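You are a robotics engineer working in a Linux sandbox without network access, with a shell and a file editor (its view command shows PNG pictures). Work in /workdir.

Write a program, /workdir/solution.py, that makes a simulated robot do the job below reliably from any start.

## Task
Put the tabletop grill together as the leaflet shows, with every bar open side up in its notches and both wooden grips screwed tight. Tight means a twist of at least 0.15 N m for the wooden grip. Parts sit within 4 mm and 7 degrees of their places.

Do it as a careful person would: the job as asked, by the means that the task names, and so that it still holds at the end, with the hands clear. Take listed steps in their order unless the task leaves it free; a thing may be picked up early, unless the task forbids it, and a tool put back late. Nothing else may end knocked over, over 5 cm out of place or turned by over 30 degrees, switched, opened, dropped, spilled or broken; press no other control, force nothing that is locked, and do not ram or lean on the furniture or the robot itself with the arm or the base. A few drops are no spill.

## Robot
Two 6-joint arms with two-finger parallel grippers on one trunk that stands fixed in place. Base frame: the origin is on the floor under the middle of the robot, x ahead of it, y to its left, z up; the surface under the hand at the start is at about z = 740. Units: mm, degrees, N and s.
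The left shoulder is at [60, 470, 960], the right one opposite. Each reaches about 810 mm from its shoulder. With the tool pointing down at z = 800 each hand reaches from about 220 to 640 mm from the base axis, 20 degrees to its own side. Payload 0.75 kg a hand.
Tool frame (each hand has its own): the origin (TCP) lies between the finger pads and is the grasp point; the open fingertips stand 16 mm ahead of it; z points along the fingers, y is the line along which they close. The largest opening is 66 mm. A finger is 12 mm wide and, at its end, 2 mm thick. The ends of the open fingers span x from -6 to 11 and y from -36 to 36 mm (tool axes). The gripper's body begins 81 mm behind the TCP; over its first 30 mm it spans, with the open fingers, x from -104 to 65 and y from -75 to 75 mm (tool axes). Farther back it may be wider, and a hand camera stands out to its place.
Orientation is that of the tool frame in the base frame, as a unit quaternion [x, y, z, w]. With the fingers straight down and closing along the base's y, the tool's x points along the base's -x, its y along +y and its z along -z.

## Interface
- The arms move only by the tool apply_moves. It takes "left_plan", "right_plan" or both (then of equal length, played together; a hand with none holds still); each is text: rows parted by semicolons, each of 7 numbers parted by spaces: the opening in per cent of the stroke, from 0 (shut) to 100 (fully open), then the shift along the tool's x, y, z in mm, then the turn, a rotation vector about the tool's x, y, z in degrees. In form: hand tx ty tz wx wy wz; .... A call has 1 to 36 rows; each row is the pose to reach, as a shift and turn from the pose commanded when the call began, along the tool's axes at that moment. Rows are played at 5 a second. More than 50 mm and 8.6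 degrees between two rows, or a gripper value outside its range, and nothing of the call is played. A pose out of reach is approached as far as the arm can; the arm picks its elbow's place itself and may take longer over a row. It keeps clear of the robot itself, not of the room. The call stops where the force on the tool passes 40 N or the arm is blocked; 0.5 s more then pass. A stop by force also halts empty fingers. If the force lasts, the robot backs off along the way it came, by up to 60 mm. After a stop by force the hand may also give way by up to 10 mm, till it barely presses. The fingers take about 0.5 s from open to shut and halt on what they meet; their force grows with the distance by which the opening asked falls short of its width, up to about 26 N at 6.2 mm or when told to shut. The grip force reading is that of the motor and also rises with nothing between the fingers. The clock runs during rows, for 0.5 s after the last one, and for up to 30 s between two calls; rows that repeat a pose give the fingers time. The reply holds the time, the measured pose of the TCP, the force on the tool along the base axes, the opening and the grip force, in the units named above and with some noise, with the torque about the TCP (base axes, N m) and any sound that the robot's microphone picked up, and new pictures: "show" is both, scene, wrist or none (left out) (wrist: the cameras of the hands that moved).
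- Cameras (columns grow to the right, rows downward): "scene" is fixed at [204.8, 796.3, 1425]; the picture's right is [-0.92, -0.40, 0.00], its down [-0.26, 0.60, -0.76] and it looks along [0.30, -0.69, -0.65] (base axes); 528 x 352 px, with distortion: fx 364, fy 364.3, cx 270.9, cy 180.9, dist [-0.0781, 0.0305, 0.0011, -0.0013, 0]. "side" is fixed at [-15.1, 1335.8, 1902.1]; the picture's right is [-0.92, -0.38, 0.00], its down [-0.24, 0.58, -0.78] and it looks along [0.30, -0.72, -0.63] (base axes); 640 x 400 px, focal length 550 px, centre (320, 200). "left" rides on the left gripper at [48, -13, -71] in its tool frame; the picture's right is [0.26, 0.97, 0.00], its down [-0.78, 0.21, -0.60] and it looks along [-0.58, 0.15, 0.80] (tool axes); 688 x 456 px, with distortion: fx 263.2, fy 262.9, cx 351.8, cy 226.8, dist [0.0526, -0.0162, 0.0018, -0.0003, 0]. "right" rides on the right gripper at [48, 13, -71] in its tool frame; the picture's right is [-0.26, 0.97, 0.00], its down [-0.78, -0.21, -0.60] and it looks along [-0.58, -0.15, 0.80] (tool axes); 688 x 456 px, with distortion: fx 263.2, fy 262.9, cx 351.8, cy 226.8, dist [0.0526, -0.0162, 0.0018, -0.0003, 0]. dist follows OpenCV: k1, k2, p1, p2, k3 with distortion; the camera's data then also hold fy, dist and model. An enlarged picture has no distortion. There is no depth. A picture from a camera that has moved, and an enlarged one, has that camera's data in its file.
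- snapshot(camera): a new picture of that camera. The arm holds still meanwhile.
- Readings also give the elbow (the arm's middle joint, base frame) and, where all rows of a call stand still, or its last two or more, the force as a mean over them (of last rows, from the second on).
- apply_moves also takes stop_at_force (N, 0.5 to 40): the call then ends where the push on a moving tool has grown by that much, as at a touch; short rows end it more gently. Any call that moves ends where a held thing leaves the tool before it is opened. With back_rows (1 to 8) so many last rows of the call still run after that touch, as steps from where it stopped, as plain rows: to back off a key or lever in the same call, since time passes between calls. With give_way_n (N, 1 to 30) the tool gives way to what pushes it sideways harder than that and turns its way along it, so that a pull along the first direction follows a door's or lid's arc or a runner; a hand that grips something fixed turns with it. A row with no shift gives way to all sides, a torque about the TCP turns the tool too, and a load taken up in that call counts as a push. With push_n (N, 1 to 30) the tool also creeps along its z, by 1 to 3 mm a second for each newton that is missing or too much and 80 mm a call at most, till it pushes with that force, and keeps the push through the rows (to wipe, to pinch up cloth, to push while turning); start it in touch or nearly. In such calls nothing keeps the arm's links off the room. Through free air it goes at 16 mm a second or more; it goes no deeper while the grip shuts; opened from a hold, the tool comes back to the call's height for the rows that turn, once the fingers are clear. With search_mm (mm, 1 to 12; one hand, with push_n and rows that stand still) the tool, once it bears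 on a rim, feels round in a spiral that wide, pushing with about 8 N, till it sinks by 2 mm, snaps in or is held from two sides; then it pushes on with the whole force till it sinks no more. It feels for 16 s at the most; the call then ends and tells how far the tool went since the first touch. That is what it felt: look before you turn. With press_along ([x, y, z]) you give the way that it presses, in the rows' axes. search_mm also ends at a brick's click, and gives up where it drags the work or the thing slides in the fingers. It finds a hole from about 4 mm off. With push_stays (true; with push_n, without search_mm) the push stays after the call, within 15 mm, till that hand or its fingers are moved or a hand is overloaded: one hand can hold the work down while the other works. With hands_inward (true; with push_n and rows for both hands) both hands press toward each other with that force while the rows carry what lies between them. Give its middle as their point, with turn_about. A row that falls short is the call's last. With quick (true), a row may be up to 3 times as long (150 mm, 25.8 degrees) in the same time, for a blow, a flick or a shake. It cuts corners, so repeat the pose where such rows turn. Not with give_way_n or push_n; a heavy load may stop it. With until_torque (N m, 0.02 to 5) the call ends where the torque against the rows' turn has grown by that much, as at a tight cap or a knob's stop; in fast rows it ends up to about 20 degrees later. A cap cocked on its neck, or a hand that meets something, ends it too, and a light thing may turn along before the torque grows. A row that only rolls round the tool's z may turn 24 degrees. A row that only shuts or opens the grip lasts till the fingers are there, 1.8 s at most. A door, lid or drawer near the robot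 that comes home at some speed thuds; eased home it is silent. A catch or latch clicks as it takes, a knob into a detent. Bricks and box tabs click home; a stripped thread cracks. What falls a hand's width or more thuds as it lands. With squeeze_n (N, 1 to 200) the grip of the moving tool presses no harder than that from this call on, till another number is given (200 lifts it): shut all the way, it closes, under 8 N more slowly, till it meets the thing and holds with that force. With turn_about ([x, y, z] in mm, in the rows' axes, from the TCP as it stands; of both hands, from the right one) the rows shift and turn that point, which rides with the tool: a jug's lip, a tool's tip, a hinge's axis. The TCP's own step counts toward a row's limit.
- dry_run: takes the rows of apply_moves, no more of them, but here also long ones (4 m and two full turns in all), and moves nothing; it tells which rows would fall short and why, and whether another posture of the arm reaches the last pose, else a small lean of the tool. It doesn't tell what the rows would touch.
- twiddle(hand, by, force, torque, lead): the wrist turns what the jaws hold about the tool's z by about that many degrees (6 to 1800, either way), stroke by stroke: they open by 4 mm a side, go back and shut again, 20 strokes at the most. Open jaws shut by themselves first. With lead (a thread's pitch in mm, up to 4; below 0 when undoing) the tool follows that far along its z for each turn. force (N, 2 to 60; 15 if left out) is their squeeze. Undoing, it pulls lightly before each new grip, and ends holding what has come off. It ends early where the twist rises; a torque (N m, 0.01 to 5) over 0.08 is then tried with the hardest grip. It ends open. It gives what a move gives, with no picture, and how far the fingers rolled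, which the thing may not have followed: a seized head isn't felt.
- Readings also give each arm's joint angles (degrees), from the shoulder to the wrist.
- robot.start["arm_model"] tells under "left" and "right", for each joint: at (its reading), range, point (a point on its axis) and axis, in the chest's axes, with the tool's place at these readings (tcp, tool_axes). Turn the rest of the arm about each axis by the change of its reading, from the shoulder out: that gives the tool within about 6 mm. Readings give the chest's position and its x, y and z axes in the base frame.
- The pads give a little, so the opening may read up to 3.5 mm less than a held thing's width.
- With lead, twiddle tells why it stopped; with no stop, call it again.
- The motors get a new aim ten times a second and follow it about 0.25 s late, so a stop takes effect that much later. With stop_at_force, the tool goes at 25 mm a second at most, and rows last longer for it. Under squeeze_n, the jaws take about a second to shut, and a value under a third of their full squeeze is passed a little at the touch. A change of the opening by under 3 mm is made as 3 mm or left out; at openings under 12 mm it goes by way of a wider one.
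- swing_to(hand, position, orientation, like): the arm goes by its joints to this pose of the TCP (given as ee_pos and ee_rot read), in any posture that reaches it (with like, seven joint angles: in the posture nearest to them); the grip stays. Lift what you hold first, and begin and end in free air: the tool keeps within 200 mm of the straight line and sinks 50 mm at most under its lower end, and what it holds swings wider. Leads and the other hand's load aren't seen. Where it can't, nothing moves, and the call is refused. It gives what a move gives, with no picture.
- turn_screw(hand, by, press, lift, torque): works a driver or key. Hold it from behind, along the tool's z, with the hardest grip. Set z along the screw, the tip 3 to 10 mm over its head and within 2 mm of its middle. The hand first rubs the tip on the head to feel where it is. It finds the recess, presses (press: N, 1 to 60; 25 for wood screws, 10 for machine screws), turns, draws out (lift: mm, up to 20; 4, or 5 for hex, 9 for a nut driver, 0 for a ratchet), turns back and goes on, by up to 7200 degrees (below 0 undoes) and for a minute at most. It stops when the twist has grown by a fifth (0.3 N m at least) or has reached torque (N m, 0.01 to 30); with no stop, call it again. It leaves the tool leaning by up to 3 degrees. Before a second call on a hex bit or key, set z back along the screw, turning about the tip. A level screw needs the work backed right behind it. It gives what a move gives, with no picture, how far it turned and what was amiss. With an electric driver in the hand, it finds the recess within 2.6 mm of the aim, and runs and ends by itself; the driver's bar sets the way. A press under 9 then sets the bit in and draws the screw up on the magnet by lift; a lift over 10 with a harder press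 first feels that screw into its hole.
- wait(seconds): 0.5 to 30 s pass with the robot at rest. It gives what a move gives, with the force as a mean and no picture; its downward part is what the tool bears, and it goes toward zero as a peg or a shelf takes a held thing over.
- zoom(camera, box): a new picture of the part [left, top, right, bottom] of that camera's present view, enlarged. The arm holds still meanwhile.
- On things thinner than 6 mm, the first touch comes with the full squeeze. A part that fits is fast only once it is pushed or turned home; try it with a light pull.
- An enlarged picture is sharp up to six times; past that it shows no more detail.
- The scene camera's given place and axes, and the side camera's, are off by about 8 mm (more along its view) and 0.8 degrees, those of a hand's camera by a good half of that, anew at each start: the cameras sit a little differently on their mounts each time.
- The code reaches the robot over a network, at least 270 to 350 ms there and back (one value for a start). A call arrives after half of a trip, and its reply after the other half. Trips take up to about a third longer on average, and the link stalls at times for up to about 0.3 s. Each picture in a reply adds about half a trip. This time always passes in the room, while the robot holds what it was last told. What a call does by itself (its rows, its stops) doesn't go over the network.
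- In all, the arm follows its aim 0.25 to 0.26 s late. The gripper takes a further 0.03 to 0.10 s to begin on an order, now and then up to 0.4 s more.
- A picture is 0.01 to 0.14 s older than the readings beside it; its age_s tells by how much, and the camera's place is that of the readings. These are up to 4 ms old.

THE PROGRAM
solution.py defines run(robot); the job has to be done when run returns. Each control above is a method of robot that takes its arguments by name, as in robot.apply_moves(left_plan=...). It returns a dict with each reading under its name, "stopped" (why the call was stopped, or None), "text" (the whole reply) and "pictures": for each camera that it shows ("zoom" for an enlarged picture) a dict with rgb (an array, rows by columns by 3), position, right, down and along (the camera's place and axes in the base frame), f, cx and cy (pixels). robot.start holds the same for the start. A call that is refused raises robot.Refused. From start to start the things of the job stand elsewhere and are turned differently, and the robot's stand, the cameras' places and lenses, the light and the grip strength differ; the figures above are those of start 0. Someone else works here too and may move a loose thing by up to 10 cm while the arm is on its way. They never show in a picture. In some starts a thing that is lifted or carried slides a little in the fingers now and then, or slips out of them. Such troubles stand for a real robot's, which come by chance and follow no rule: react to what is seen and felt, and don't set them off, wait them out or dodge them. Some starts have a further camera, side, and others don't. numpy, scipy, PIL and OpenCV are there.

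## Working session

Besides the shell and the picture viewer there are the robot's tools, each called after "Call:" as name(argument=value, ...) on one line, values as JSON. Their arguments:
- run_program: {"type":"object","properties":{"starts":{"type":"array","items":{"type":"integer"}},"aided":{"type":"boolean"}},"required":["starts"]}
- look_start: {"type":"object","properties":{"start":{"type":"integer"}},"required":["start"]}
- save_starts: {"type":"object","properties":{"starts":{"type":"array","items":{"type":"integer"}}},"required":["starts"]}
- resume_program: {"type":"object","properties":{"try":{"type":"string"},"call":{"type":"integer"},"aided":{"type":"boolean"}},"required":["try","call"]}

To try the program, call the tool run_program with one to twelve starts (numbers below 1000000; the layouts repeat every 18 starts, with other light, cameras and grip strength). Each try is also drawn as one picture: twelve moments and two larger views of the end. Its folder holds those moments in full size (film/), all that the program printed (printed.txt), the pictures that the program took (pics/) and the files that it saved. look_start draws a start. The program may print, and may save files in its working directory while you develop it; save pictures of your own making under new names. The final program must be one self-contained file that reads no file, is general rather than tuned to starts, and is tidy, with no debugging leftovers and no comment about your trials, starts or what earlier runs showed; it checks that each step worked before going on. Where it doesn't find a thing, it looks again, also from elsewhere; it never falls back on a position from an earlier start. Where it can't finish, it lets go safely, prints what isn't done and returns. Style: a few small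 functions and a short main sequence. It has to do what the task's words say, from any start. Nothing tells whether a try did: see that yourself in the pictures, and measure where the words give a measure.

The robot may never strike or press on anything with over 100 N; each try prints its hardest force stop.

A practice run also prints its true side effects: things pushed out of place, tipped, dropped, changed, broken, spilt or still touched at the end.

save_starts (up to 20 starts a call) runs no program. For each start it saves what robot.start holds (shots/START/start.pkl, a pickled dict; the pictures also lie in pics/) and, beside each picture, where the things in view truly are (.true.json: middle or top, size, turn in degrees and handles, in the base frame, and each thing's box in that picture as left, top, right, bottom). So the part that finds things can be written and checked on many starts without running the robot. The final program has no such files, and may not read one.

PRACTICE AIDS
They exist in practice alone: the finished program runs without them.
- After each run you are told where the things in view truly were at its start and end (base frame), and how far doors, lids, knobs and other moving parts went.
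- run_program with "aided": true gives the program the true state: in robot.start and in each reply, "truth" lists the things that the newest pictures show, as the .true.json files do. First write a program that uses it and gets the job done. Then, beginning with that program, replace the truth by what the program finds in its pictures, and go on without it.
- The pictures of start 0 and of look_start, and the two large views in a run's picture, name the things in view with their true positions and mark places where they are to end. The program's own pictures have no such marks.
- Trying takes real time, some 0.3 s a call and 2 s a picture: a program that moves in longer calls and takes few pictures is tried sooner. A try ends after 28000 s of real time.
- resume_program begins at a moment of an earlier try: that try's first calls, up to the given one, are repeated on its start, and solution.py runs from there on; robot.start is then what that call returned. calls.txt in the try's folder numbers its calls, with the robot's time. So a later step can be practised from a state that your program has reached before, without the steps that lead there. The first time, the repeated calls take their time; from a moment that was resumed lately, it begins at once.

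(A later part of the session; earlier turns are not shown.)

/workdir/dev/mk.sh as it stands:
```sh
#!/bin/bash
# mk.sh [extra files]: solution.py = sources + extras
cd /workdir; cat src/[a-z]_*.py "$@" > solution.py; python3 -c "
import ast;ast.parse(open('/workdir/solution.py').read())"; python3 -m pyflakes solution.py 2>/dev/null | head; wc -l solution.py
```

Call:
run_program(starts=[111,112,115,108,93,99,57,64])

```text
start 111: the program ran to its end; ended at 113 s after 38 calls; force stops 0; side effects: none; picture: runs/032_start111/film.png
truly, at the start (base frame, mm): grill firebox middle [616.0, 85.0, 787.0], turned -90.0 degrees; grill bar middle [500.0, 545.0, 755.0], turned 69.0 degrees; grill bar middle [523.0, 483.0, 761.0], turned -97.0 degrees; grill bar middle [520.0, 453.0, 761.0], turned -97.0 degrees; grill bar middle [516.0, 423.0, 761.0], turned -97.0 degrees; grill bar middle [513.0, 394.0, 761.0], turned -97.0 degrees; grill bar middle [510.0, 364.0, 761.0], turned -97.0 degrees; grill bar middle [506.0, 334.0, 761.0], turned -97.0 degrees; notched bearer middle [542.0, -154.0, 766.0], turned -2.0 degrees; notched bearer middle [540.0, -192.0, 766.0], turned -2.0 degrees; grease gutter middle [539.0, -234.0, 756.0], turned -2.0 degrees; coal pan middle [463.0, -353.0, 767.0], turned 139.0 degrees; grease cup middle [604.0, -310.0, 765.0], turned -92.0 degrees; wooden grip middle [724.0, -276.0, 754.0], turned 169.0 degrees; wooden grip middle [660.0, -337.0, 773.0], turned -92.0 degrees; grill parts board middle [538.0, -248.0, 750.0], turned -92.0 degrees
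truly, at the end (base frame, mm): grill firebox middle [616.0, 85.0, 787.0], turned -90.0 degrees; grill bar middle [500.0, 545.0, 755.0], turned 69.0 degrees; grill bar middle [523.0, 483.0, 761.0], turned -97.0 degrees; grill bar middle [520.0, 453.0, 761.0], turned -97.0 degrees; grill bar middle [516.0, 423.0, 761.0], turned -97.0 degrees; grill bar middle [513.0, 394.0, 761.0], turned -97.0 degrees; grill bar middle [510.0, 364.0, 761.0], turned -97.0 degrees; grill bar middle [506.0, 334.0, 761.0], turned -97.0 degrees; notched bearer middle [542.0, -154.0, 766.0], turned -2.0 degrees; notched bearer middle [540.0, -192.0, 766.0], turned -2.0 degrees; grease gutter middle [539.0, -234.0, 756.0], turned -2.0 degrees; coal pan middle [463.0, -353.0, 767.0], turned 139.0 degrees; grease cup middle [604.0, -310.0, 765.0], turned -92.0 degrees; wooden grip middle [724.0, -276.0, 754.0], turned 169.0 degrees; wooden grip middle [660.0, -337.0, 773.0], turned -92.0 degrees; grill bar board middle [517.0, 423.0, 751.0], turned -97.0 degrees
[([620.0, 87.0], -90), ([543.0, -246.0], -2), ([519.0, 426.0], 174)] ...rrbbbbbb.r. [336, 425, 485, 396, 455, 366]

start 112: the program ran to its end; ended at 114 s after 38 calls; force stops 0; side effects: none; picture: runs/032_start112/film.png
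truly, at the start (base frame, mm): grill firebox middle [412.0, 11.0, 787.0], turned -24.0 degrees; grill bar middle [446.0, 430.0, 761.0], turned -119.0 degrees; grill bar middle [432.0, 404.0, 761.0], turned -119.0 degrees; grill bar middle [417.0, 377.0, 761.0], turned -119.0 degrees; grill bar middle [403.0, 351.0, 761.0], turned -119.0 degrees; grill bar middle [388.0, 325.0, 761.0], turned -119.0 degrees; grill bar middle [374.0, 298.0, 761.0], turned -119.0 degrees; grill bar middle [360.0, 272.0, 761.0], turned -119.0 degrees; notched bearer middle [400.0, -201.0, 766.0], turned 0.0 degrees; notched bearer middle [400.0, -239.0, 766.0], turned 0.0 degrees; grease gutter middle [400.0, -281.0, 756.0], turned 0.0 degrees; coal pan middle [346.0, -403.0, 767.0], turned 98.0 degrees; grease cup middle [439.0, -341.0, 765.0], turned 19.0 degrees; wooden grip middle [544.0, -323.0, 762.0], turned -116.0 degrees; wooden grip middle [525.0, -380.0, 773.0], turned -90.0 degrees; grill parts board middle [400.0, -295.0, 750.0], turned -90.0 degrees
truly, at the end (base frame, mm): grill firebox middle [412.0, 11.0, 787.0], turned -24.0 degrees; grill bar middle [446.0, 430.0, 761.0], turned -119.0 degrees; grill bar middle [432.0, 404.0, 761.0], turned -119.0 degrees; grill bar middle [417.0, 377.0, 761.0], turned -119.0 degrees; grill bar middle [403.0, 351.0, 761.0], turned -119.0 degrees; grill bar middle [388.0, 325.0, 761.0], turned -119.0 degrees; grill bar middle [374.0, 298.0, 761.0], turned -119.0 degrees; grill bar middle [360.0, 272.0, 761.0], turned -119.0 degrees; notched bearer middle [400.0, -201.0, 766.0], turned 0.0 degrees; notched bearer middle [400.0, -239.0, 766.0], turned 0.0 degrees; grease gutter middle [400.0, -281.0, 756.0], turned 0.0 degrees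; coal pan middle [346.0, -403.0, 767.0], turned 98.0 degrees; grease cup middle [439.0, -341.0, 765.0], turned 19.0 degrees; wooden grip middle [544.0, -323.0, 762.0], turned -116.0 degrees; wooden grip middle [525.0, -380.0, 773.0], turned -90.0 degrees; grill bar board middle [403.0, 351.0, 751.0], turned -119.0 degrees
[([407.0, 13.0], -23), ([397.0, -292.0], 1), ([399.0, 355.0], 152)] ...rrbbbbbbbr. [408, 381, 434, 275, 328, 302, 355]

start 115: the program ran to its end; ended at 120 s after 39 calls; force stops 0; side effects: none; picture: runs/032_start115/film.png
truly, at the start (base frame, mm): grill firebox middle [424.0, 80.0, 787.0], turned 175.0 degrees; grill bar middle [338.0, 504.0, 761.0], turned -81.0 degrees; grill bar middle [342.0, 474.0, 761.0], turned -81.0 degrees; grill bar middle [347.0, 444.0, 761.0], turned -81.0 degrees; grill bar middle [351.0, 415.0, 761.0], turned -81.0 degrees; grill bar middle [356.0, 385.0, 761.0], turned -81.0 degrees; grill bar middle [360.0, 355.0, 761.0], turned -81.0 degrees; grill bar middle [365.0, 326.0, 761.0], turned -81.0 degrees; notched bearer middle [400.0, -151.0, 766.0], turned 0.0 degrees; notched bearer middle [400.0, -189.0, 766.0], turned 0.0 degrees; grease gutter middle [400.0, -231.0, 756.0], turned 0.0 degrees; coal pan middle [315.0, -328.0, 767.0], turned -6.0 degrees; grease cup middle [468.0, -305.0, 765.0], turned -90.0 degrees; wooden grip middle [525.0, -280.0, 773.0], turned -90.0 degrees; wooden grip middle [513.0, -353.0, 762.0], turned -159.0 degrees; grill bar board middle [351.0, 415.0, 751.0], turned -81.0 degrees
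truly, at the end (base frame, mm): grill firebox middle [424.0, 80.0, 787.0], turned 175.0 degrees; grill bar middle [338.0, 504.0, 761.0], turned -81.0 degrees; grill bar middle [342.0, 474.0, 761.0], turned -81.0 degrees; grill bar middle [347.0, 444.0, 761.0], turned -81.0 degrees; grill bar middle [351.0, 415.0, 761.0], turned -81.0 degrees; grill bar middle [356.0, 385.0, 761.0], turned -81.0 degrees; grill bar middle [360.0, 355.0, 761.0], turned -81.0 degrees; grill bar middle [365.0, 326.0, 761.0], turned -81.0 degrees; notched bearer middle [400.0, -151.0, 766.0], turned 0.0 degrees; notched bearer middle [400.0, -189.0, 766.0], turned 0.0 degrees; grease gutter middle [400.0, -231.0, 756.0], turned 0.0 degrees; coal pan middle [315.0, -328.0, 767.0], turned -6.0 degrees; grease cup middle [468.0, -305.0, 765.0], turned -90.0 degrees; wooden grip middle [525.0, -280.0, 773.0], turned -90.0 degrees; wooden grip middle [513.0, -353.0, 762.0], turned -159.0 degrees; grill parts board middle [400.0, -245.0, 750.0], turned -90.0 degrees
[([420.0, 81.0], 176), ([397.0, -244.0], 0), ([346.0, 416.0], 9)] ...rrbbbbbbbr. [475, 446, 357, 506, 387, 416, 327]

start 108: the program ran to its end; ended at 118 s after 38 calls; force stops 0; side effects: none; picture: runs/032_start108/film.png
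truly, at the start (base frame, mm): grill firebox middle [519.0, 34.0, 787.0], turned -177.0 degrees; grill bar middle [562.0, 484.0, 761.0], turned -105.0 degrees; grill bar middle [554.0, 455.0, 761.0], turned -105.0 degrees; grill bar middle [546.0, 426.0, 761.0], turned -105.0 degrees; grill bar middle [538.0, 397.0, 761.0], turned -105.0 degrees; grill bar middle [530.0, 368.0, 761.0], turned -105.0 degrees; grill bar middle [522.0, 339.0, 761.0], turned -105.0 degrees; grill bar middle [514.0, 310.0, 761.0], turned -105.0 degrees; notched bearer middle [517.0, -157.0, 766.0], turned -6.0 degrees; notched bearer middle [513.0, -195.0, 766.0], turned -6.0 degrees; grease gutter middle [509.0, -237.0, 756.0], turned -6.0 degrees; coal pan middle [441.0, -309.0, 767.0], turned -6.0 degrees; grease cup middle [569.0, -317.0, 765.0], turned -96.0 degrees; wooden grip middle [628.0, -298.0, 773.0], turned -96.0 degrees; wooden grip middle [623.0, -348.0, 773.0], turned -96.0 degrees; grill bar board middle [538.0, 397.0, 751.0], turned -105.0 degrees
truly, at the end (base frame, mm): grill firebox middle [519.0, 34.0, 787.0], turned -177.0 degrees; grill bar middle [562.0, 484.0, 761.0], turned -105.0 degrees; grill bar middle [554.0, 455.0, 761.0], turned -105.0 degrees; grill bar middle [546.0, 426.0, 761.0], turned -105.0 degrees; grill bar middle [538.0, 397.0, 761.0], turned -105.0 degrees; grill bar middle [530.0, 368.0, 761.0], turned -105.0 degrees; grill bar middle [522.0, 339.0, 761.0], turned -105.0 degrees; grill bar middle [514.0, 310.0, 761.0], turned -105.0 degrees; notched bearer middle [517.0, -157.0, 766.0], turned -6.0 degrees; notched bearer middle [513.0, -195.0, 766.0], turned -6.0 degrees; grease gutter middle [509.0, -237.0, 756.0], turned -6.0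 degrees; coal pan middle [441.0, -309.0, 767.0], turned -6.0 degrees; grease cup middle [569.0, -317.0, 765.0], turned -96.0 degrees; wooden grip middle [628.0, -298.0, 773.0], turned -96.0 degrees; wooden grip middle [623.0, -348.0, 773.0], turned -96.0 degrees; grill bar board middle [538.0, 397.0, 751.0], turned -105.0 degrees
[([520.0, 36.0], -177), ([507.0, -249.0], -6), ([540.0, 399.0], 164)] ...rrbbbbbbbrr [369, 340, 311, 427, 456, 398, 485]

start 93: the program ran to its end; ended at 113 s after 38 calls; force stops 0; side effects: none; picture: runs/032_start93/film.png
truly, at the start (base frame, mm): grill firebox middle [616.0, 85.0, 787.0], turned -90.0 degrees; grill bar middle [500.0, 546.0, 755.0], turned 69.0 degrees; grill bar middle [523.0, 483.0, 761.0], turned -97.0 degrees; grill bar middle [520.0, 453.0, 761.0], turned -97.0 degrees; grill bar middle [516.0, 424.0, 761.0], turned -97.0 degrees; grill bar middle [513.0, 394.0, 761.0], turned -97.0 degrees; grill bar middle [509.0, 364.0, 761.0], turned -97.0 degrees; grill bar middle [506.0, 334.0, 761.0], turned -97.0 degrees; notched bearer middle [542.0, -154.0, 766.0], turned -2.0 degrees; notched bearer middle [540.0, -192.0, 766.0], turned -2.0 degrees; grease gutter middle [539.0, -234.0, 756.0], turned -2.0 degrees; coal pan middle [463.0, -353.0, 767.0], turned 139.0 degrees; grease cup middle [604.0, -310.0, 765.0], turned -92.0 degrees; wooden grip middle [724.0, -276.0, 754.0], turned 169.0 degrees; wooden grip middle [661.0, -337.0, 773.0], turned -92.0 degrees; grill bar board middle [516.0, 424.0, 751.0], turned -97.0 degrees
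truly, at the end (base frame, mm): grill firebox middle [616.0, 85.0, 787.0], turned -90.0 degrees; grill bar middle [500.0, 546.0, 755.0], turned 69.0 degrees; grill bar middle [523.0, 483.0, 761.0], turned -97.0 degrees; grill bar middle [520.0, 453.0, 761.0], turned -97.0 degrees; grill bar middle [516.0, 424.0, 761.0], turned -97.0 degrees; grill bar middle [513.0, 394.0, 761.0], turned -97.0 degrees; grill bar middle [509.0, 364.0, 761.0], turned -97.0 degrees; grill bar middle [506.0, 334.0, 761.0], turned -97.0 degrees; notched bearer middle [542.0, -154.0, 766.0], turned -2.0 degrees; notched bearer middle [540.0, -192.0, 766.0], turned -2.0 degrees; grease gutter middle [539.0, -234.0, 756.0], turned -2.0 degrees; coal pan middle [463.0, -353.0, 767.0], turned 139.0 degrees; grease cup middle [604.0, -310.0, 765.0], turned -92.0 degrees; wooden grip middle [724.0, -276.0, 754.0], turned 169.0 degrees; wooden grip middle [661.0, -337.0, 773.0], turned -92.0 degrees; grill bar board middle [516.0, 424.0, 751.0], turned -97.0 degrees
[([617.0, 85.0], -90), ([540.0, -250.0], -2), ([518.0, 422.0], 173)] ...rrbbbbbb.r. [333, 452, 482, 392, 362, 422]

start 99: the program ran to its end; ended at 118 s after 38 calls; force stops 0; side effects: none; picture: runs/032_start99/film.png
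truly, at the start (base frame, mm): grill firebox middle [415.0, -10.0, 787.0], turned -90.0 degrees; grill bar middle [499.0, 453.0, 746.0], turned -78.0 degrees; grill bar middle [454.0, 375.0, 761.0], turned -87.0 degrees; grill bar middle [456.0, 345.0, 761.0], turned -87.0 degrees; grill bar middle [458.0, 315.0, 761.0], turned -87.0 degrees; grill bar middle [460.0, 285.0, 761.0], turned -87.0 degrees; grill bar middle [462.0, 255.0, 761.0], turned -87.0 degrees; grill bar middle [464.0, 225.0, 761.0], turned -87.0 degrees; notched bearer middle [395.0, -257.0, 766.0], turned -2.0 degrees; notched bearer middle [394.0, -295.0, 766.0], turned -2.0 degrees; grease gutter middle [392.0, -337.0, 756.0], turned -2.0 degrees; coal pan middle [330.0, -413.0, 767.0], turned -2.0 degrees; grease cup middle [458.0, -413.0, 765.0], turned -92.0 degrees; wooden grip middle [516.0, -390.0, 773.0], turned -92.0 degrees; wooden grip middle [514.0, -440.0, 773.0], turned -92.0 degrees; grill parts board middle [392.0, -351.0, 750.0], turned -92.0 degrees
truly, at the end (base frame, mm): grill firebox middle [415.0, -10.0, 787.0], turned -90.0 degrees; grill bar middle [499.0, 453.0, 746.0], turned -78.0 degrees; grill bar middle [454.0, 375.0, 761.0], turned -87.0 degrees; grill bar middle [456.0, 345.0, 761.0], turned -87.0 degrees; grill bar middle [458.0, 315.0, 761.0], turned -87.0 degrees; grill bar middle [460.0, 285.0, 761.0], turned -87.0 degrees; grill bar middle [462.0, 255.0, 761.0], turned -87.0 degrees; grill bar middle [464.0, 225.0, 761.0], turned -87.0 degrees; notched bearer middle [395.0, -257.0, 766.0], turned -2.0 degrees; notched bearer middle [394.0, -295.0, 766.0], turned -2.0 degrees; grease gutter middle [392.0, -337.0, 756.0], turned -2.0 degrees; coal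 pan middle [330.0, -413.0, 767.0], turned -2.0 degrees; grease cup middle [458.0, -413.0, 765.0], turned -92.0 degrees; wooden grip middle [516.0, -390.0, 773.0], turned -92.0 degrees; wooden grip middle [514.0, -440.0, 773.0], turned -92.0 degrees; grill bar board middle [458.0, 315.0, 751.0], turned -87.0 degrees
[([416.0, -10.0], -90), ([391.0, -351.0], -2), ([462.0, 311.0], 3)] ...rrbbbbbb.rr [222, 252, 282, 342, 372, 311]

start 57: the program ran to its end; ended at 119 s after 39 calls; force stops 0; side effects: none; picture: runs/032_start57/film.png
truly, at the start (base frame, mm): grill firebox middle [616.0, 85.0, 787.0], turned -90.0 degrees; grill bar middle [500.0, 545.0, 755.0], turned 69.0 degrees; grill bar middle [523.0, 483.0, 761.0], turned -97.0 degrees; grill bar middle [520.0, 453.0, 761.0], turned -97.0 degrees; grill bar middle [516.0, 423.0, 761.0], turned -97.0 degrees; grill bar middle [513.0, 394.0, 761.0], turned -97.0 degrees; grill bar middle [510.0, 364.0, 761.0], turned -97.0 degrees; grill bar middle [506.0, 334.0, 761.0], turned -97.0 degrees; notched bearer middle [542.0, -154.0, 766.0], turned -2.0 degrees; notched bearer middle [540.0, -192.0, 766.0], turned -2.0 degrees; grease gutter middle [539.0, -234.0, 756.0], turned -2.0 degrees; coal pan middle [463.0, -353.0, 767.0], turned 139.0 degrees; grease cup middle [604.0, -310.0, 765.0], turned -92.0 degrees; wooden grip middle [724.0, -276.0, 754.0], turned 169.0 degrees; wooden grip middle [660.0, -337.0, 773.0], turned -92.0 degrees; grill parts board middle [538.0, -248.0, 750.0], turned -92.0 degrees
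truly, at the end (base frame, mm): grill firebox middle [616.0, 85.0, 787.0], turned -90.0 degrees; grill bar middle [500.0, 545.0, 755.0], turned 69.0 degrees; grill bar middle [523.0, 483.0, 761.0], turned -97.0 degrees; grill bar middle [520.0, 453.0, 761.0], turned -97.0 degrees; grill bar middle [516.0, 423.0, 761.0], turned -97.0 degrees; grill bar middle [513.0, 394.0, 761.0], turned -97.0 degrees; grill bar middle [510.0, 364.0, 761.0], turned -97.0 degrees; grill bar middle [506.0, 334.0, 761.0], turned -97.0 degrees; notched bearer middle [542.0, -154.0, 766.0], turned -2.0 degrees; notched bearer middle [540.0, -192.0, 766.0], turned -2.0 degrees; grease gutter middle [539.0, -234.0, 756.0], turned -2.0 degrees; coal pan middle [463.0, -353.0, 767.0], turned 139.0 degrees; grease cup middle [604.0, -310.0, 765.0], turned -92.0 degrees; wooden grip middle [724.0, -276.0, 754.0], turned 169.0 degrees; wooden grip middle [660.0, -337.0, 773.0], turned -92.0 degrees; grill parts board middle [538.0, -248.0, 750.0], turned -92.0 degrees
[([619.0, 85.0], -90), ([542.0, -248.0], -2), ([518.0, 424.0], 174)] ...rrbbbbbb.r. [453, 334, 364, 394, 483, 423]

start 64: the program ran to its end; ended at 118 s after 39 calls; force stops 0; side effects: none; picture: runs/032_start64/film.png
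truly, at the start (base frame, mm): grill firebox middle [557.0, 84.0, 787.0], turned -91.0 degrees; grill bar middle [606.0, 511.0, 761.0], turned -96.0 degrees; grill bar middle [603.0, 481.0, 761.0], turned -96.0 degrees; grill bar middle [600.0, 451.0, 761.0], turned -96.0 degrees; grill bar middle [596.0, 421.0, 761.0], turned -96.0 degrees; grill bar middle [593.0, 392.0, 761.0], turned -96.0 degrees; grill bar middle [590.0, 362.0, 761.0], turned -96.0 degrees; grill bar middle [586.0, 332.0, 761.0], turned -96.0 degrees; notched bearer middle [543.0, -160.0, 766.0], turned 3.0 degrees; notched bearer middle [546.0, -198.0, 766.0], turned 3.0 degrees; grease gutter middle [548.0, -240.0, 756.0], turned 3.0 degrees; coal pan middle [493.0, -321.0, 767.0], turned 3.0 degrees; grease cup middle [620.0, -310.0, 765.0], turned -87.0 degrees; wooden grip middle [676.0, -281.0, 773.0], turned -87.0 degrees; wooden grip middle [674.0, -348.0, 762.0], turned 135.0 degrees; grill bar board middle [596.0, 421.0, 751.0], turned -96.0 degrees
truly, at the end (base frame, mm): grill firebox middle [557.0, 84.0, 787.0], turned -91.0 degrees; grill bar middle [606.0, 511.0, 761.0], turned -96.0 degrees; grill bar middle [603.0, 481.0, 761.0], turned -96.0 degrees; grill bar middle [600.0, 451.0, 761.0], turned -96.0 degrees; grill bar middle [596.0, 421.0, 761.0], turned -96.0 degrees; grill bar middle [593.0, 392.0, 761.0], turned -96.0 degrees; grill bar middle [590.0, 362.0, 761.0], turned -96.0 degrees; grill bar middle [586.0, 332.0, 761.0], turned -96.0 degrees; notched bearer middle [543.0, -160.0, 766.0], turned 3.0 degrees; notched bearer middle [546.0, -198.0, 766.0], turned 3.0 degrees; grease gutter middle [548.0, -240.0, 756.0], turned 3.0 degrees; coal pan middle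 [493.0, -321.0, 767.0], turned 3.0 degrees; grease cup middle [620.0, -310.0, 765.0], turned -87.0 degrees; wooden grip middle [676.0, -281.0, 773.0], turned -87.0 degrees; wooden grip middle [674.0, -348.0, 762.0], turned 135.0 degrees; grill parts board middle [549.0, -254.0, 750.0], turned -87.0 degrees
[([558.0, 87.0], -91), ([552.0, -251.0], 4), ([598.0, 425.0], 174)] ...rrbbbbbbbr. [335, 395, 365, 484, 424, 454, 514]
```

```bash
cd /workdir; rm -rf runs/032_*/pics; cp -r src dev/src_033; dev/mk.sh dev/hooks.py; df -h . | tail -1
```

```text
2197 solution.py
/dev/vda        252G  3.6G   78G   5% /
```

Call:
run_program(starts=[126,128,129,130,132,133,135,139,140,141])

```text
start 126: the program ran to its end; ended at 1514 s after 805 calls; force stops 0; side effects: none; picture: runs/033_start126/film.png
truly, at the start (base frame, mm): grill firebox middle [519.0, 34.0, 787.0], turned -177.0 degrees; grill bar middle [562.0, 484.0, 761.0], turned -105.0 degrees; grill bar middle [554.0, 455.0, 761.0], turned -105.0 degrees; grill bar middle [546.0, 426.0, 761.0], turned -105.0 degrees; grill bar middle [538.0, 397.0, 761.0], turned -105.0 degrees; grill bar middle [530.0, 368.0, 761.0], turned -105.0 degrees; grill bar middle [522.0, 339.0, 761.0], turned -105.0 degrees; grill bar middle [514.0, 310.0, 761.0], turned -105.0 degrees; notched bearer middle [517.0, -157.0, 766.0], turned -6.0 degrees; notched bearer middle [513.0, -195.0, 766.0], turned -6.0 degrees; grease gutter middle [509.0, -237.0, 756.0], turned -6.0 degrees; coal pan middle [441.0, -309.0, 767.0], turned -6.0 degrees; grease cup middle [569.0, -317.0, 765.0], turned -96.0 degrees; wooden grip middle [628.0, -298.0, 773.0], turned -96.0 degrees; wooden grip middle [623.0, -348.0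, 773.0], turned -96.0 degrees; grill parts board middle [507.0, -251.0, 750.0], turned -96.0 degrees
truly, at the end (base frame, mm): grill firebox middle [416.0, 92.0, 787.0], turned -109.0 degrees; grill bar middle [434.0, 86.0, 846.0], turned -108.0 degrees; grill bar middle [461.0, 172.0, 846.0], turned -108.0 degrees; grill bar middle [452.0, 143.0, 846.0], turned -108.0 degrees; grill bar middle [443.0, 114.0, 846.0], turned -108.0 degrees; grill bar middle [424.0, 57.0, 846.0], turned -108.0 degrees; grill bar middle [406.0, 0.0, 846.0], turned -108.0 degrees; grill bar middle [414.0, 29.0, 846.0], turned -108.0 degrees; notched bearer middle [480.0, 70.0, 830.0], turned 72.0 degrees; notched bearer middle [385.0, 102.0, 830.0], turned 71.0 degrees; grease gutter middle [350.0, 115.0, 826.0], turned -109.0 degrees; coal pan middle [433.0, 86.0, 808.0], turned -109.0 degrees; grease cup middle [343.0, 117.0, 776.0], turned -147.0 degrees; wooden grip middle [363.0, -67.0, 784.0], turned 174.0 degrees; wooden grip middle [470.0, 251.0, 784.0], turned -137.0 degrees; grill bar board middle [538.0, 399.0, 751.0], turned -106.0 degrees
The grill is put together.

start 128: the program ran to its end; ended at 1480 s after 760 calls; force stops 0; side effects: none; picture: runs/033_start128/film.png
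truly, at the start (base frame, mm): grill firebox middle [491.0, 33.0, 787.0], turned -92.0 degrees; grill bar middle [440.0, 457.0, 761.0], turned -90.0 degrees; grill bar middle [441.0, 427.0, 761.0], turned -90.0 degrees; grill bar middle [441.0, 397.0, 761.0], turned -90.0 degrees; grill bar middle [441.0, 367.0, 761.0], turned -90.0 degrees; grill bar middle [441.0, 337.0, 761.0], turned -90.0 degrees; grill bar middle [441.0, 307.0, 761.0], turned -90.0 degrees; grill bar middle [441.0, 277.0, 761.0], turned -90.0 degrees; notched bearer middle [450.0, -201.0, 766.0], turned 0.0 degrees; notched bearer middle [450.0, -239.0, 766.0], turned 0.0 degrees; grease gutter middle [450.0, -281.0, 756.0], turned 0.0 degrees; coal pan middle [362.0, -403.0, 767.0], turned -161.0 degrees; grease cup middle [518.0, -355.0, 765.0], turned -90.0 degrees; wooden grip middle [575.0, -330.0, 773.0], turned -90.0 degrees; wooden grip middle [577.0, -396.0, 762.0], turned -155.0 degrees; grill parts board middle [450.0, -295.0, 750.0], turned -90.0 degrees
truly, at the end (base frame, mm): grill firebox middle [428.0, 33.0, 787.0], turned -92.0 degrees; grill bar middle [447.0, 62.0, 845.0], turned -92.0 degrees; grill bar middle [447.0, 32.0, 845.0], turned -92.0 degrees; grill bar middle [450.0, 122.0, 845.0], turned -92.0 degrees; grill bar middle [450.0, 92.0, 845.0], turned -92.0 degrees; grill bar middle [445.0, 2.0, 845.0], turned 88.0 degrees; grill bar middle [445.0, -28.0, 845.0], turned 88.0 degrees; grill bar middle [444.0, -58.0, 845.0], turned -92.0 degrees; notched bearer middle [396.0, 34.0, 830.0], turned 88.0 degrees; notched bearer middle [496.0, 31.0, 830.0], turned -92.0 degrees; grease gutter middle [359.0, 36.0, 826.0], turned -92.0 degrees; coal pan middle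 [447.0, 34.0, 808.0], turned 88.0 degrees; grease cup middle [351.0, 36.0, 776.0], turned -47.0 degrees; wooden grip middle [434.0, 201.0, 784.0], turned -76.0 degrees; wooden grip middle [423.0, -135.0, 784.0], turned -162.0 degrees; grill bar board middle [441.0, 366.0, 751.0], turned -90.0 degrees
A step failed: the fingers have slid off the wooden grip
The grill is put together.

start 129: the program ran to its end; ended at 2287 s after 1277 calls; force stops 0; side effects: none; picture: runs/033_start129/film.png
truly, at the start (base frame, mm): grill firebox middle [616.0, 85.0, 787.0], turned -90.0 degrees; grill bar middle [500.0, 546.0, 755.0], turned 69.0 degrees; grill bar middle [523.0, 483.0, 761.0], turned -97.0 degrees; grill bar middle [520.0, 453.0, 761.0], turned -97.0 degrees; grill bar middle [516.0, 424.0, 761.0], turned -97.0 degrees; grill bar middle [513.0, 394.0, 761.0], turned -97.0 degrees; grill bar middle [509.0, 364.0, 761.0], turned -97.0 degrees; grill bar middle [506.0, 334.0, 761.0], turned -97.0 degrees; notched bearer middle [542.0, -154.0, 766.0], turned -2.0 degrees; notched bearer middle [540.0, -192.0, 766.0], turned -2.0 degrees; grease gutter middle [539.0, -234.0, 756.0], turned -2.0 degrees; coal pan middle [463.0, -353.0, 767.0], turned 139.0 degrees; grease cup middle [604.0, -310.0, 765.0], turned -92.0 degrees; wooden grip middle [724.0, -276.0, 754.0], turned 169.0 degrees; wooden grip middle [661.0, -337.0, 773.0], turned -92.0 degrees; grill parts board middle [539.0, -248.0, 750.0], turned -92.0 degrees
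truly, at the end (base frame, mm): grill firebox middle [447.0, 76.0, 787.0], turned -88.0 degrees; grill bar middle [468.0, -13.0, 846.0], turned -88.0 degrees; grill bar middle [464.0, 107.0, 846.0], turned -88.0 degrees; grill bar middle [462.0, 137.0, 846.0], turned -88.0 degrees; grill bar middle [460.0, 167.0, 846.0], turned -88.0 degrees; grill bar middle [465.0, 47.0, 846.0], turned -88.0 degrees; grill bar middle [463.0, 77.0, 846.0], turned -88.0 degrees; grill bar middle [465.0, 17.0, 846.0], turned -88.0 degrees; notched bearer middle [414.0, 75.0, 831.0], turned 92.0 degrees; notched bearer middle [514.0, 79.0, 830.0], turned 92.0 degrees; grease gutter middle [376.0, 74.0, 826.0], turned 92.0 degrees; coal pan middle [465.0, 78.0, 808.0], turned -89.0 degrees; grease cup middle [369.0, 74.0, 776.0], turned -96.0 degrees; wooden grip middle [451.0, -92.0, 784.0], turned -179.0 degrees; wooden grip middle [442.0, 244.0, 784.0], turned -5.0 degrees; grill bar board middle [517.0, 425.0, 751.0], turned -97.0 degrees
A step failed: a pose was out of reach
A step failed: the bar does not go in
A step failed: the bar does not go in
A step failed: the bar does not go in
A step failed: the bar does not go in
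A step failed: the bearer has moved
The grill is put together.

start 130: the program ran to its end; ended at 1896 s after 992 calls; force stops 0; side effects: none; picture: runs/033_start130/film.png
truly, at the start (base frame, mm): grill firebox middle [412.0, 11.0, 787.0], turned -24.0 degrees; grill bar middle [446.0, 430.0, 761.0], turned -119.0 degrees; grill bar middle [432.0, 404.0, 761.0], turned -119.0 degrees; grill bar middle [417.0, 377.0, 761.0], turned -119.0 degrees; grill bar middle [403.0, 351.0, 761.0], turned -119.0 degrees; grill bar middle [388.0, 325.0, 761.0], turned -119.0 degrees; grill bar middle [374.0, 298.0, 761.0], turned -119.0 degrees; grill bar middle [360.0, 272.0, 761.0], turned -119.0 degrees; notched bearer middle [400.0, -201.0, 766.0], turned 0.0 degrees; notched bearer middle [400.0, -239.0, 766.0], turned 0.0 degrees; grease gutter middle [400.0, -281.0, 756.0], turned 0.0 degrees; coal pan middle [346.0, -403.0, 767.0], turned 98.0 degrees; grease cup middle [439.0, -341.0, 765.0], turned 19.0 degrees; wooden grip middle [544.0, -323.0, 762.0], turned -116.0 degrees; wooden grip middle [525.0, -380.0, 773.0], turned -90.0 degrees; grill bar board middle [403.0, 351.0, 751.0], turned -119.0 degrees
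truly, at the end (base frame, mm): grill firebox middle [388.0, 28.0, 787.0], turned -51.0 degrees; grill bar middle [345.0, 109.0, 845.0], turned 129.0 degrees; grill bar middle [364.0, 85.0, 845.0], turned 129.0 degrees; grill bar middle [382.0, 61.0, 845.0], turned 129.0 degrees; grill bar middle [440.0, -7.0, 845.0], turned 129.0 degrees; grill bar middle [420.0, 15.0, 845.0], turned -51.0 degrees; grill bar middle [401.0, 38.0, 845.0], turned 129.0 degrees; grill bar middle [458.0, -31.0, 845.0], turned 129.0 degrees; notched bearer middle [441.0, 70.0, 830.0], turned -51.0 degrees; notched bearer middle [363.0, 7.0, 830.0], turned -51.0 degrees; grease gutter middle [334.0, -16.0, 826.0], turned -51.0 degrees; coal pan middle [402.0, 39.0, 808.0], turned -51.0 degrees; grease cup middle [327.0, -21.0, 776.0], turned 46.0 degrees; wooden grip middle [493.0, -103.0, 784.0], turned 141.0 degrees; wooden grip middle [283.0, 159.0, 784.0], turned -23.0 degrees; grill bar board middle [404.0, 352.0, 751.0], turned -119.0 degrees
A step failed: stopped in row 5 (right hand): the held thing left the tool; the commanded pose is now the measured one
A step failed: stopped in row 11 (right hand): the held thing left the tool; the commanded pose is now the measured one
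The grill is put together.

start 132: the program ran to its end; ended at 1867 s after 950 calls; force stops 0; side effects: none; picture: runs/033_start132/film.png
truly, at the start (base frame, mm): grill firebox middle [428.0, -60.0, 787.0], turned 6.0 degrees; grill bar middle [328.0, 393.0, 761.0], turned -93.0 degrees; grill bar middle [326.0, 363.0, 761.0], turned -93.0 degrees; grill bar middle [325.0, 333.0, 761.0], turned -93.0 degrees; grill bar middle [323.0, 303.0, 761.0], turned -93.0 degrees; grill bar middle [322.0, 273.0, 761.0], turned -93.0 degrees; grill bar middle [320.0, 243.0, 761.0], turned -93.0 degrees; grill bar middle [318.0, 213.0, 761.0], turned -93.0 degrees; notched bearer middle [410.0, -258.0, 766.0], turned -2.0 degrees; notched bearer middle [409.0, -296.0, 766.0], turned -2.0 degrees; grease gutter middle [408.0, -338.0, 756.0], turned -2.0 degrees; coal pan middle [345.0, -414.0, 767.0], turned -2.0 degrees; grease cup middle [473.0, -414.0, 765.0], turned -92.0 degrees; wooden grip middle [531.0, -391.0, 773.0], turned -92.0 degrees; wooden grip middle [529.0, -441.0, 773.0], turned -92.0 degrees; grill parts board middle [407.0, -352.0, 750.0], turned -92.0 degrees
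truly, at the end (base frame, mm): grill firebox middle [399.0, -19.0, 787.0], turned -46.0 degrees; grill bar middle [391.0, 15.0, 845.0], turned -46.0 degrees; grill bar middle [412.0, -6.0, 845.0], turned 134.0 degrees; grill bar middle [370.0, 37.0, 845.0], turned 134.0 degrees; grill bar middle [349.0, 58.0, 845.0], turned 134.0 degrees; grill bar middle [475.0, -71.0, 845.0], turned 134.0 degrees; grill bar middle [454.0, -49.0, 845.0], turned 134.0 degrees; grill bar middle [433.0, -28.0, 845.0], turned 134.0 degrees; notched bearer middle [447.0, 28.0, 830.0], turned 134.0 degrees; notched bearer middle [376.0, -41.0, 830.0], turned 134.0 degrees; grease gutter middle [348.0, -67.0, 826.0], turned -46.0 degrees; coal pan middle [412.0, -5.0, 808.0], turned -46.0 degrees; grease cup middle [342.0, -72.0, 776.0], turned -53.0 degrees; wooden grip middle [516.0, -139.0, 784.0], turned -131.0 degrees; wooden grip middle [282.0, 102.0, 784.0], turned -127.0 degrees; grill parts board middle [407.0, -353.0, 750.0], turned -92.0 degrees
The grill is put together.

start 133: the program ran to its end; ended at 1777 s after 911 calls; force stops 1, the hardest at 40 N; side effects: none; picture: runs/033_start133/film.png
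truly, at the start (base frame, mm): grill firebox middle [424.0, 80.0, 787.0], turned 175.0 degrees; grill bar middle [338.0, 504.0, 761.0], turned -81.0 degrees; grill bar middle [342.0, 474.0, 761.0], turned -81.0 degrees; grill bar middle [347.0, 444.0, 761.0], turned -81.0 degrees; grill bar middle [351.0, 415.0, 761.0], turned -81.0 degrees; grill bar middle [356.0, 385.0, 761.0], turned -81.0 degrees; grill bar middle [360.0, 355.0, 761.0], turned -81.0 degrees; grill bar middle [365.0, 326.0, 761.0], turned -81.0 degrees; notched bearer middle [400.0, -151.0, 766.0], turned 0.0 degrees; notched bearer middle [400.0, -189.0, 766.0], turned 0.0 degrees; grease gutter middle [400.0, -231.0, 756.0], turned 0.0 degrees; coal pan middle [315.0, -328.0, 767.0], turned -6.0 degrees; grease cup middle [468.0, -305.0, 765.0], turned -90.0 degrees; wooden grip middle [525.0, -280.0, 773.0], turned -90.0 degrees; wooden grip middle [513.0, -353.0, 762.0], turned -159.0 degrees; grill parts board middle [400.0, -245.0, 750.0], turned -90.0 degrees
truly, at the end (base frame, mm): grill firebox middle [424.0, 131.0, 787.0], turned -147.0 degrees; grill bar middle [509.0, 166.0, 845.0], turned -147.0 degrees; grill bar middle [434.0, 116.0, 845.0], turned -147.0 degrees; grill bar middle [410.0, 99.0, 845.0], turned -147.0 degrees; grill bar middle [460.0, 132.0, 845.0], turned -147.0 degrees; grill bar middle [359.0, 66.0, 845.0], turned -147.0 degrees; grill bar middle [385.0, 82.0, 845.0], turned -147.0 degrees; grill bar middle [485.0, 149.0, 845.0], turned -147.0 degrees; notched bearer middle [407.0, 159.0, 830.0], turned 33.0 degrees; notched bearer middle [462.0, 74.0, 830.0], turned 33.0 degrees; grease gutter middle [385.0, 190.0, 826.0], turned -147.0 degrees; coal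 pan middle [434.0, 117.0, 808.0], turned -147.0 degrees; grease cup middle [382.0, 196.0, 776.0], turned -47.0 degrees; wooden grip middle [565.0, 223.0, 784.0], turned 68.0 degrees; wooden grip middle [284.0, 39.0, 784.0], turned -116.0 degrees; grill bar board middle [351.0, 414.0, 751.0], turned -81.0 degrees
A step failed: the fingers have slid off the wooden grip
A step failed: stopped in row 10 (right hand): the force on the tool passed its limit at 40 N (the readings are from after the stop); the commanded pose is now the measured one
The grill is put together.

start 135: the program ran to its end; ended at 1668 s after 756 calls; force stops 0; side effects: none; picture: runs/033_start135/film.png
truly, at the start (base frame, mm): grill firebox middle [415.0, -10.0, 787.0], turned -90.0 degrees; grill bar middle [499.0, 453.0, 746.0], turned -78.0 degrees; grill bar middle [455.0, 375.0, 761.0], turned -87.0 degrees; grill bar middle [456.0, 345.0, 761.0], turned -87.0 degrees; grill bar middle [458.0, 315.0, 761.0], turned -87.0 degrees; grill bar middle [460.0, 285.0, 761.0], turned -87.0 degrees; grill bar middle [462.0, 255.0, 761.0], turned -87.0 degrees; grill bar middle [464.0, 225.0, 761.0], turned -87.0 degrees; notched bearer middle [395.0, -257.0, 766.0], turned -2.0 degrees; notched bearer middle [394.0, -295.0, 766.0], turned -2.0 degrees; grease gutter middle [392.0, -337.0, 756.0], turned -2.0 degrees; coal pan middle [330.0, -413.0, 767.0], turned -2.0 degrees; grease cup middle [458.0, -413.0, 765.0], turned -92.0 degrees; wooden grip middle [516.0, -390.0, 773.0], turned -92.0 degrees; wooden grip middle [514.0, -440.0, 773.0], turned -92.0 degrees; grill parts board middle [392.0, -351.0, 750.0], turned -92.0 degrees
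truly, at the end (base frame, mm): grill firebox middle [415.0, -10.0, 787.0], turned -90.0 degrees; grill bar middle [434.0, 81.0, 845.0], turned 90.0 degrees; grill bar middle [435.0, 51.0, 845.0], turned -90.0 degrees; grill bar middle [434.0, 21.0, 845.0], turned 90.0 degrees; grill bar middle [434.0, -9.0, 845.0], turned -90.0 degrees; grill bar middle [434.0, -99.0, 845.0], turned -90.0 degrees; grill bar middle [434.0, -69.0, 845.0], turned -90.0 degrees; grill bar middle [434.0, -39.0, 845.0], turned -90.0 degrees; notched bearer middle [483.0, -9.0, 830.0], turned 90.0 degrees; notched bearer middle [383.0, -10.0, 830.0], turned 90.0 degrees; grease gutter middle [346.0, -10.0, 826.0], turned -90.0 degrees; coal pan middle [433.0, -9.0, 808.0], turned -90.0 degrees; grease cup middle [337.0, -10.0, 776.0], turned 81.0 degrees; wooden grip middle [415.0, 158.0, 784.0], turned -44.0 degrees; wooden grip middle [416.0, -178.0, 784.0], turned 0.0 degrees; grill parts board middle [392.0, -352.0, 750.0], turned -92.0 degrees
A step failed: stopped in row 5 (right hand): the held thing left the tool; the commanded pose is now the measured one
A step failed: stopped in row 5 (left hand): the held thing left the tool; the commanded pose is now the measured one
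A step failed: the fingers shut to 0.0 mm on the bar
The grill is put together.

start 139: the program ran to its end; ended at 1896 s after 910 calls; force stops 0; side effects: none; picture: runs/033_start139/film.png
truly, at the start (base frame, mm): grill firebox middle [405.0, -68.0, 787.0], turned -88.0 degrees; grill bar middle [341.0, 355.0, 761.0], turned -83.0 degrees; grill bar middle [345.0, 326.0, 761.0], turned -83.0 degrees; grill bar middle [349.0, 296.0, 761.0], turned -83.0 degrees; grill bar middle [352.0, 266.0, 761.0], turned -83.0 degrees; grill bar middle [356.0, 236.0, 761.0], turned -83.0 degrees; grill bar middle [360.0, 207.0, 761.0], turned -83.0 degrees; grill bar middle [364.0, 177.0, 761.0], turned -83.0 degrees; notched bearer middle [371.0, -306.0, 766.0], turned 3.0 degrees; notched bearer middle [372.0, -344.0, 766.0], turned 3.0 degrees; grease gutter middle [374.0, -386.0, 756.0], turned 3.0 degrees; coal pan middle [318.0, -466.0, 767.0], turned 3.0 degrees; grease cup middle [446.0, -457.0, 765.0], turned -87.0 degrees; wooden grip middle [517.0, -408.0, 762.0], turned 139.0 degrees; wooden grip middle [504.0, -479.0, 773.0], turned -87.0 degrees; grill bar board middle [352.0, 266.0, 751.0], turned -83.0 degrees
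truly, at the end (base frame, mm): grill firebox middle [405.0, -67.0, 787.0], turned -88.0 degrees; grill bar middle [424.0, -127.0, 846.0], turned 92.0 degrees; grill bar middle [426.0, -157.0, 846.0], turned 92.0 degrees; grill bar middle [422.0, -37.0, 846.0], turned -88.0 degrees; grill bar middle [422.0, -7.0, 846.0], turned 92.0 degrees; grill bar middle [424.0, -67.0, 846.0], turned 92.0 degrees; grill bar middle [424.0, -97.0, 846.0], turned 92.0 degrees; grill bar middle [420.0, 23.0, 846.0], turned 92.0 degrees; notched bearer middle [473.0, -65.0, 830.0], turned 92.0 degrees; notched bearer middle [372.0, -69.0, 831.0], turned 92.0 degrees; grease gutter middle [335.0, -69.0, 826.0], turned -88.0 degrees; coal pan middle [422.0, -66.0, 808.0], turned 92.0 degrees; grease cup middle [327.0, -69.0, 776.0], turned 96.0 degrees; wooden grip middle [411.0, -235.0, 784.0], turned 0.0 degrees; wooden grip middle [399.0, 101.0, 784.0], turned -88.0 degrees; grill parts board middle [375.0, -401.0, 750.0], turned -87.0 degrees
A step failed: stopped in row 10 (left hand): the held thing left the tool; the commanded pose is now the measured one
A step failed: the fingers have slid off the wooden grip
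The grill is put together.

start 140: the program ran to its end; ended at 2010 s after 1020 calls; force stops 0; side effects: none; picture: runs/033_start140/film.png
truly, at the start (base frame, mm): grill firebox middle [465.0, -132.0, 787.0], turned -178.0 degrees; grill bar middle [436.0, 325.0, 761.0], turned -113.0 degrees; grill bar middle [424.0, 297.0, 761.0], turned -113.0 degrees; grill bar middle [412.0, 270.0, 761.0], turned -113.0 degrees; grill bar middle [401.0, 242.0, 761.0], turned -113.0 degrees; grill bar middle [389.0, 215.0, 761.0], turned -113.0 degrees; grill bar middle [377.0, 187.0, 761.0], turned -113.0 degrees; grill bar middle [365.0, 159.0, 761.0], turned -113.0 degrees; notched bearer middle [473.0, -294.0, 766.0], turned -4.0 degrees; notched bearer middle [470.0, -332.0, 766.0], turned -4.0 degrees; grease gutter middle [467.0, -374.0, 756.0], turned -4.0 degrees; coal pan middle [402.0, -448.0, 767.0], turned -4.0 degrees; grease cup middle [522.0, -432.0, 765.0], turned 153.0 degrees; wooden grip middle [589.0, -432.0, 773.0], turned -94.0 degrees; wooden grip middle [513.0, -492.0, 762.0], turned -97.0 degrees; grill bar board middle [401.0, 242.0, 751.0], turned -113.0 degrees
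truly, at the end (base frame, mm): grill firebox middle [409.0, -66.0, 787.0], turned 143.0 degrees; grill bar middle [375.0, -63.0, 845.0], turned -37.0 degrees; grill bar middle [399.0, -80.0, 845.0], turned -37.0 degrees; grill bar middle [423.0, -99.0, 845.0], turned -37.0 degrees; grill bar middle [448.0, -115.0, 845.0], turned 143.0 degrees; grill bar middle [327.0, -26.0, 845.0], turned -37.0 degrees; grill bar middle [351.0, -45.0, 845.0], turned 143.0 degrees; grill bar middle [471.0, -135.0, 845.0], turned -37.0 degrees; notched bearer middle [369.0, -120.0, 830.0], turned -37.0 degrees; notched bearer middle [429.0, -40.0, 830.0], turned 143.0 degrees; grease gutter middle [453.0, -11.0, 826.0], turned 143.0 degrees; coal pan middle [400.0, -79.0, 808.0], turned -37.0 degrees; grease cup middle [457.0, -3.0, 776.0], turned -47.0 degrees; wooden grip middle [543.0, -168.0, 784.0], turned -137.0 degrees; wooden grip middle [276.0, 36.0, 784.0], turned -81.0 degrees; grill parts board middle [464.0, -389.0, 750.0], turned -94.0 degrees
A step failed: stopped in row 5 (left hand): the held thing left the tool; the commanded pose is now the measured one
A step failed: stopped in row 6 (right hand): the held thing left the tool; the commanded pose is now the measured one
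The grill is put together.

start 141: the program ran to its end; ended at 1867 s after 873 calls; force stops 0; side effects: none; picture: runs/033_start141/film.png
truly, at the start (base frame, mm): grill firebox middle [465.0, -10.0, 787.0], turned -90.0 degrees; grill bar middle [555.0, 444.0, 752.0], turned 91.0 degrees; grill bar middle [458.0, 397.0, 761.0], turned -99.0 degrees; grill bar middle [453.0, 367.0, 761.0], turned -99.0 degrees; grill bar middle [448.0, 337.0, 761.0], turned -99.0 degrees; grill bar middle [444.0, 308.0, 761.0], turned -99.0 degrees; grill bar middle [439.0, 278.0, 761.0], turned -99.0 degrees; grill bar middle [435.0, 249.0, 761.0], turned -99.0 degrees; notched bearer middle [443.0, -257.0, 766.0], turned 3.0 degrees; notched bearer middle [445.0, -295.0, 766.0], turned 3.0 degrees; grease gutter middle [447.0, -337.0, 756.0], turned 3.0 degrees; coal pan middle [360.0, -444.0, 767.0], turned 177.0 degrees; grease cup middle [518.0, -408.0, 765.0], turned -87.0 degrees; wooden grip middle [574.0, -380.0, 773.0], turned -87.0 degrees; wooden grip middle [576.0, -475.0, 756.0], turned 172.0 degrees; grill parts board middle [447.0, -351.0, 750.0], turned -87.0 degrees
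truly, at the end (base frame, mm): grill firebox middle [429.0, -3.0, 787.0], turned -101.0 degrees; grill bar middle [465.0, 81.0, 845.0], turned 79.0 degrees; grill bar middle [436.0, -66.0, 845.0], turned 79.0 degrees; grill bar middle [430.0, -96.0, 845.0], turned 79.0 degrees; grill bar middle [448.0, -8.0, 845.0], turned 79.0 degrees; grill bar middle [442.0, -37.0, 845.0], turned -101.0 degrees; grill bar middle [454.0, 22.0, 845.0], turned 79.0 degrees; grill bar middle [459.0, 51.0, 845.0], turned -101.0 degrees; notched bearer middle [496.0, -17.0, 830.0], turned 79.0 degrees; notched bearer middle [398.0, 2.0, 830.0], turned 79.0 degrees; grease gutter middle [361.0, 12.0, 826.0], turned -101.0 degrees; coal pan middle [447.0, -5.0, 808.0], turned 79.0 degrees; grease cup middle [353.0, 13.0, 776.0], turned 66.0 degrees; wooden grip middle [462.0, 161.0, 784.0], turned -166.0 degrees; wooden grip middle [396.0, -168.0, 784.0], turned -132.0 degrees; grill parts board middle [447.0, -351.0, 750.0], turned -87.0 degrees
A step failed: stopped in row 10 (right hand): the held thing left the tool; the commanded pose is now the measured one
A step failed: stopped in row 6 (right hand): the held thing left the tool; the commanded pose is now the measured one
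A step failed: stopped in row 8 (right hand): the held thing left the tool; the commanded pose is now the measured one
The grill is put together.
```

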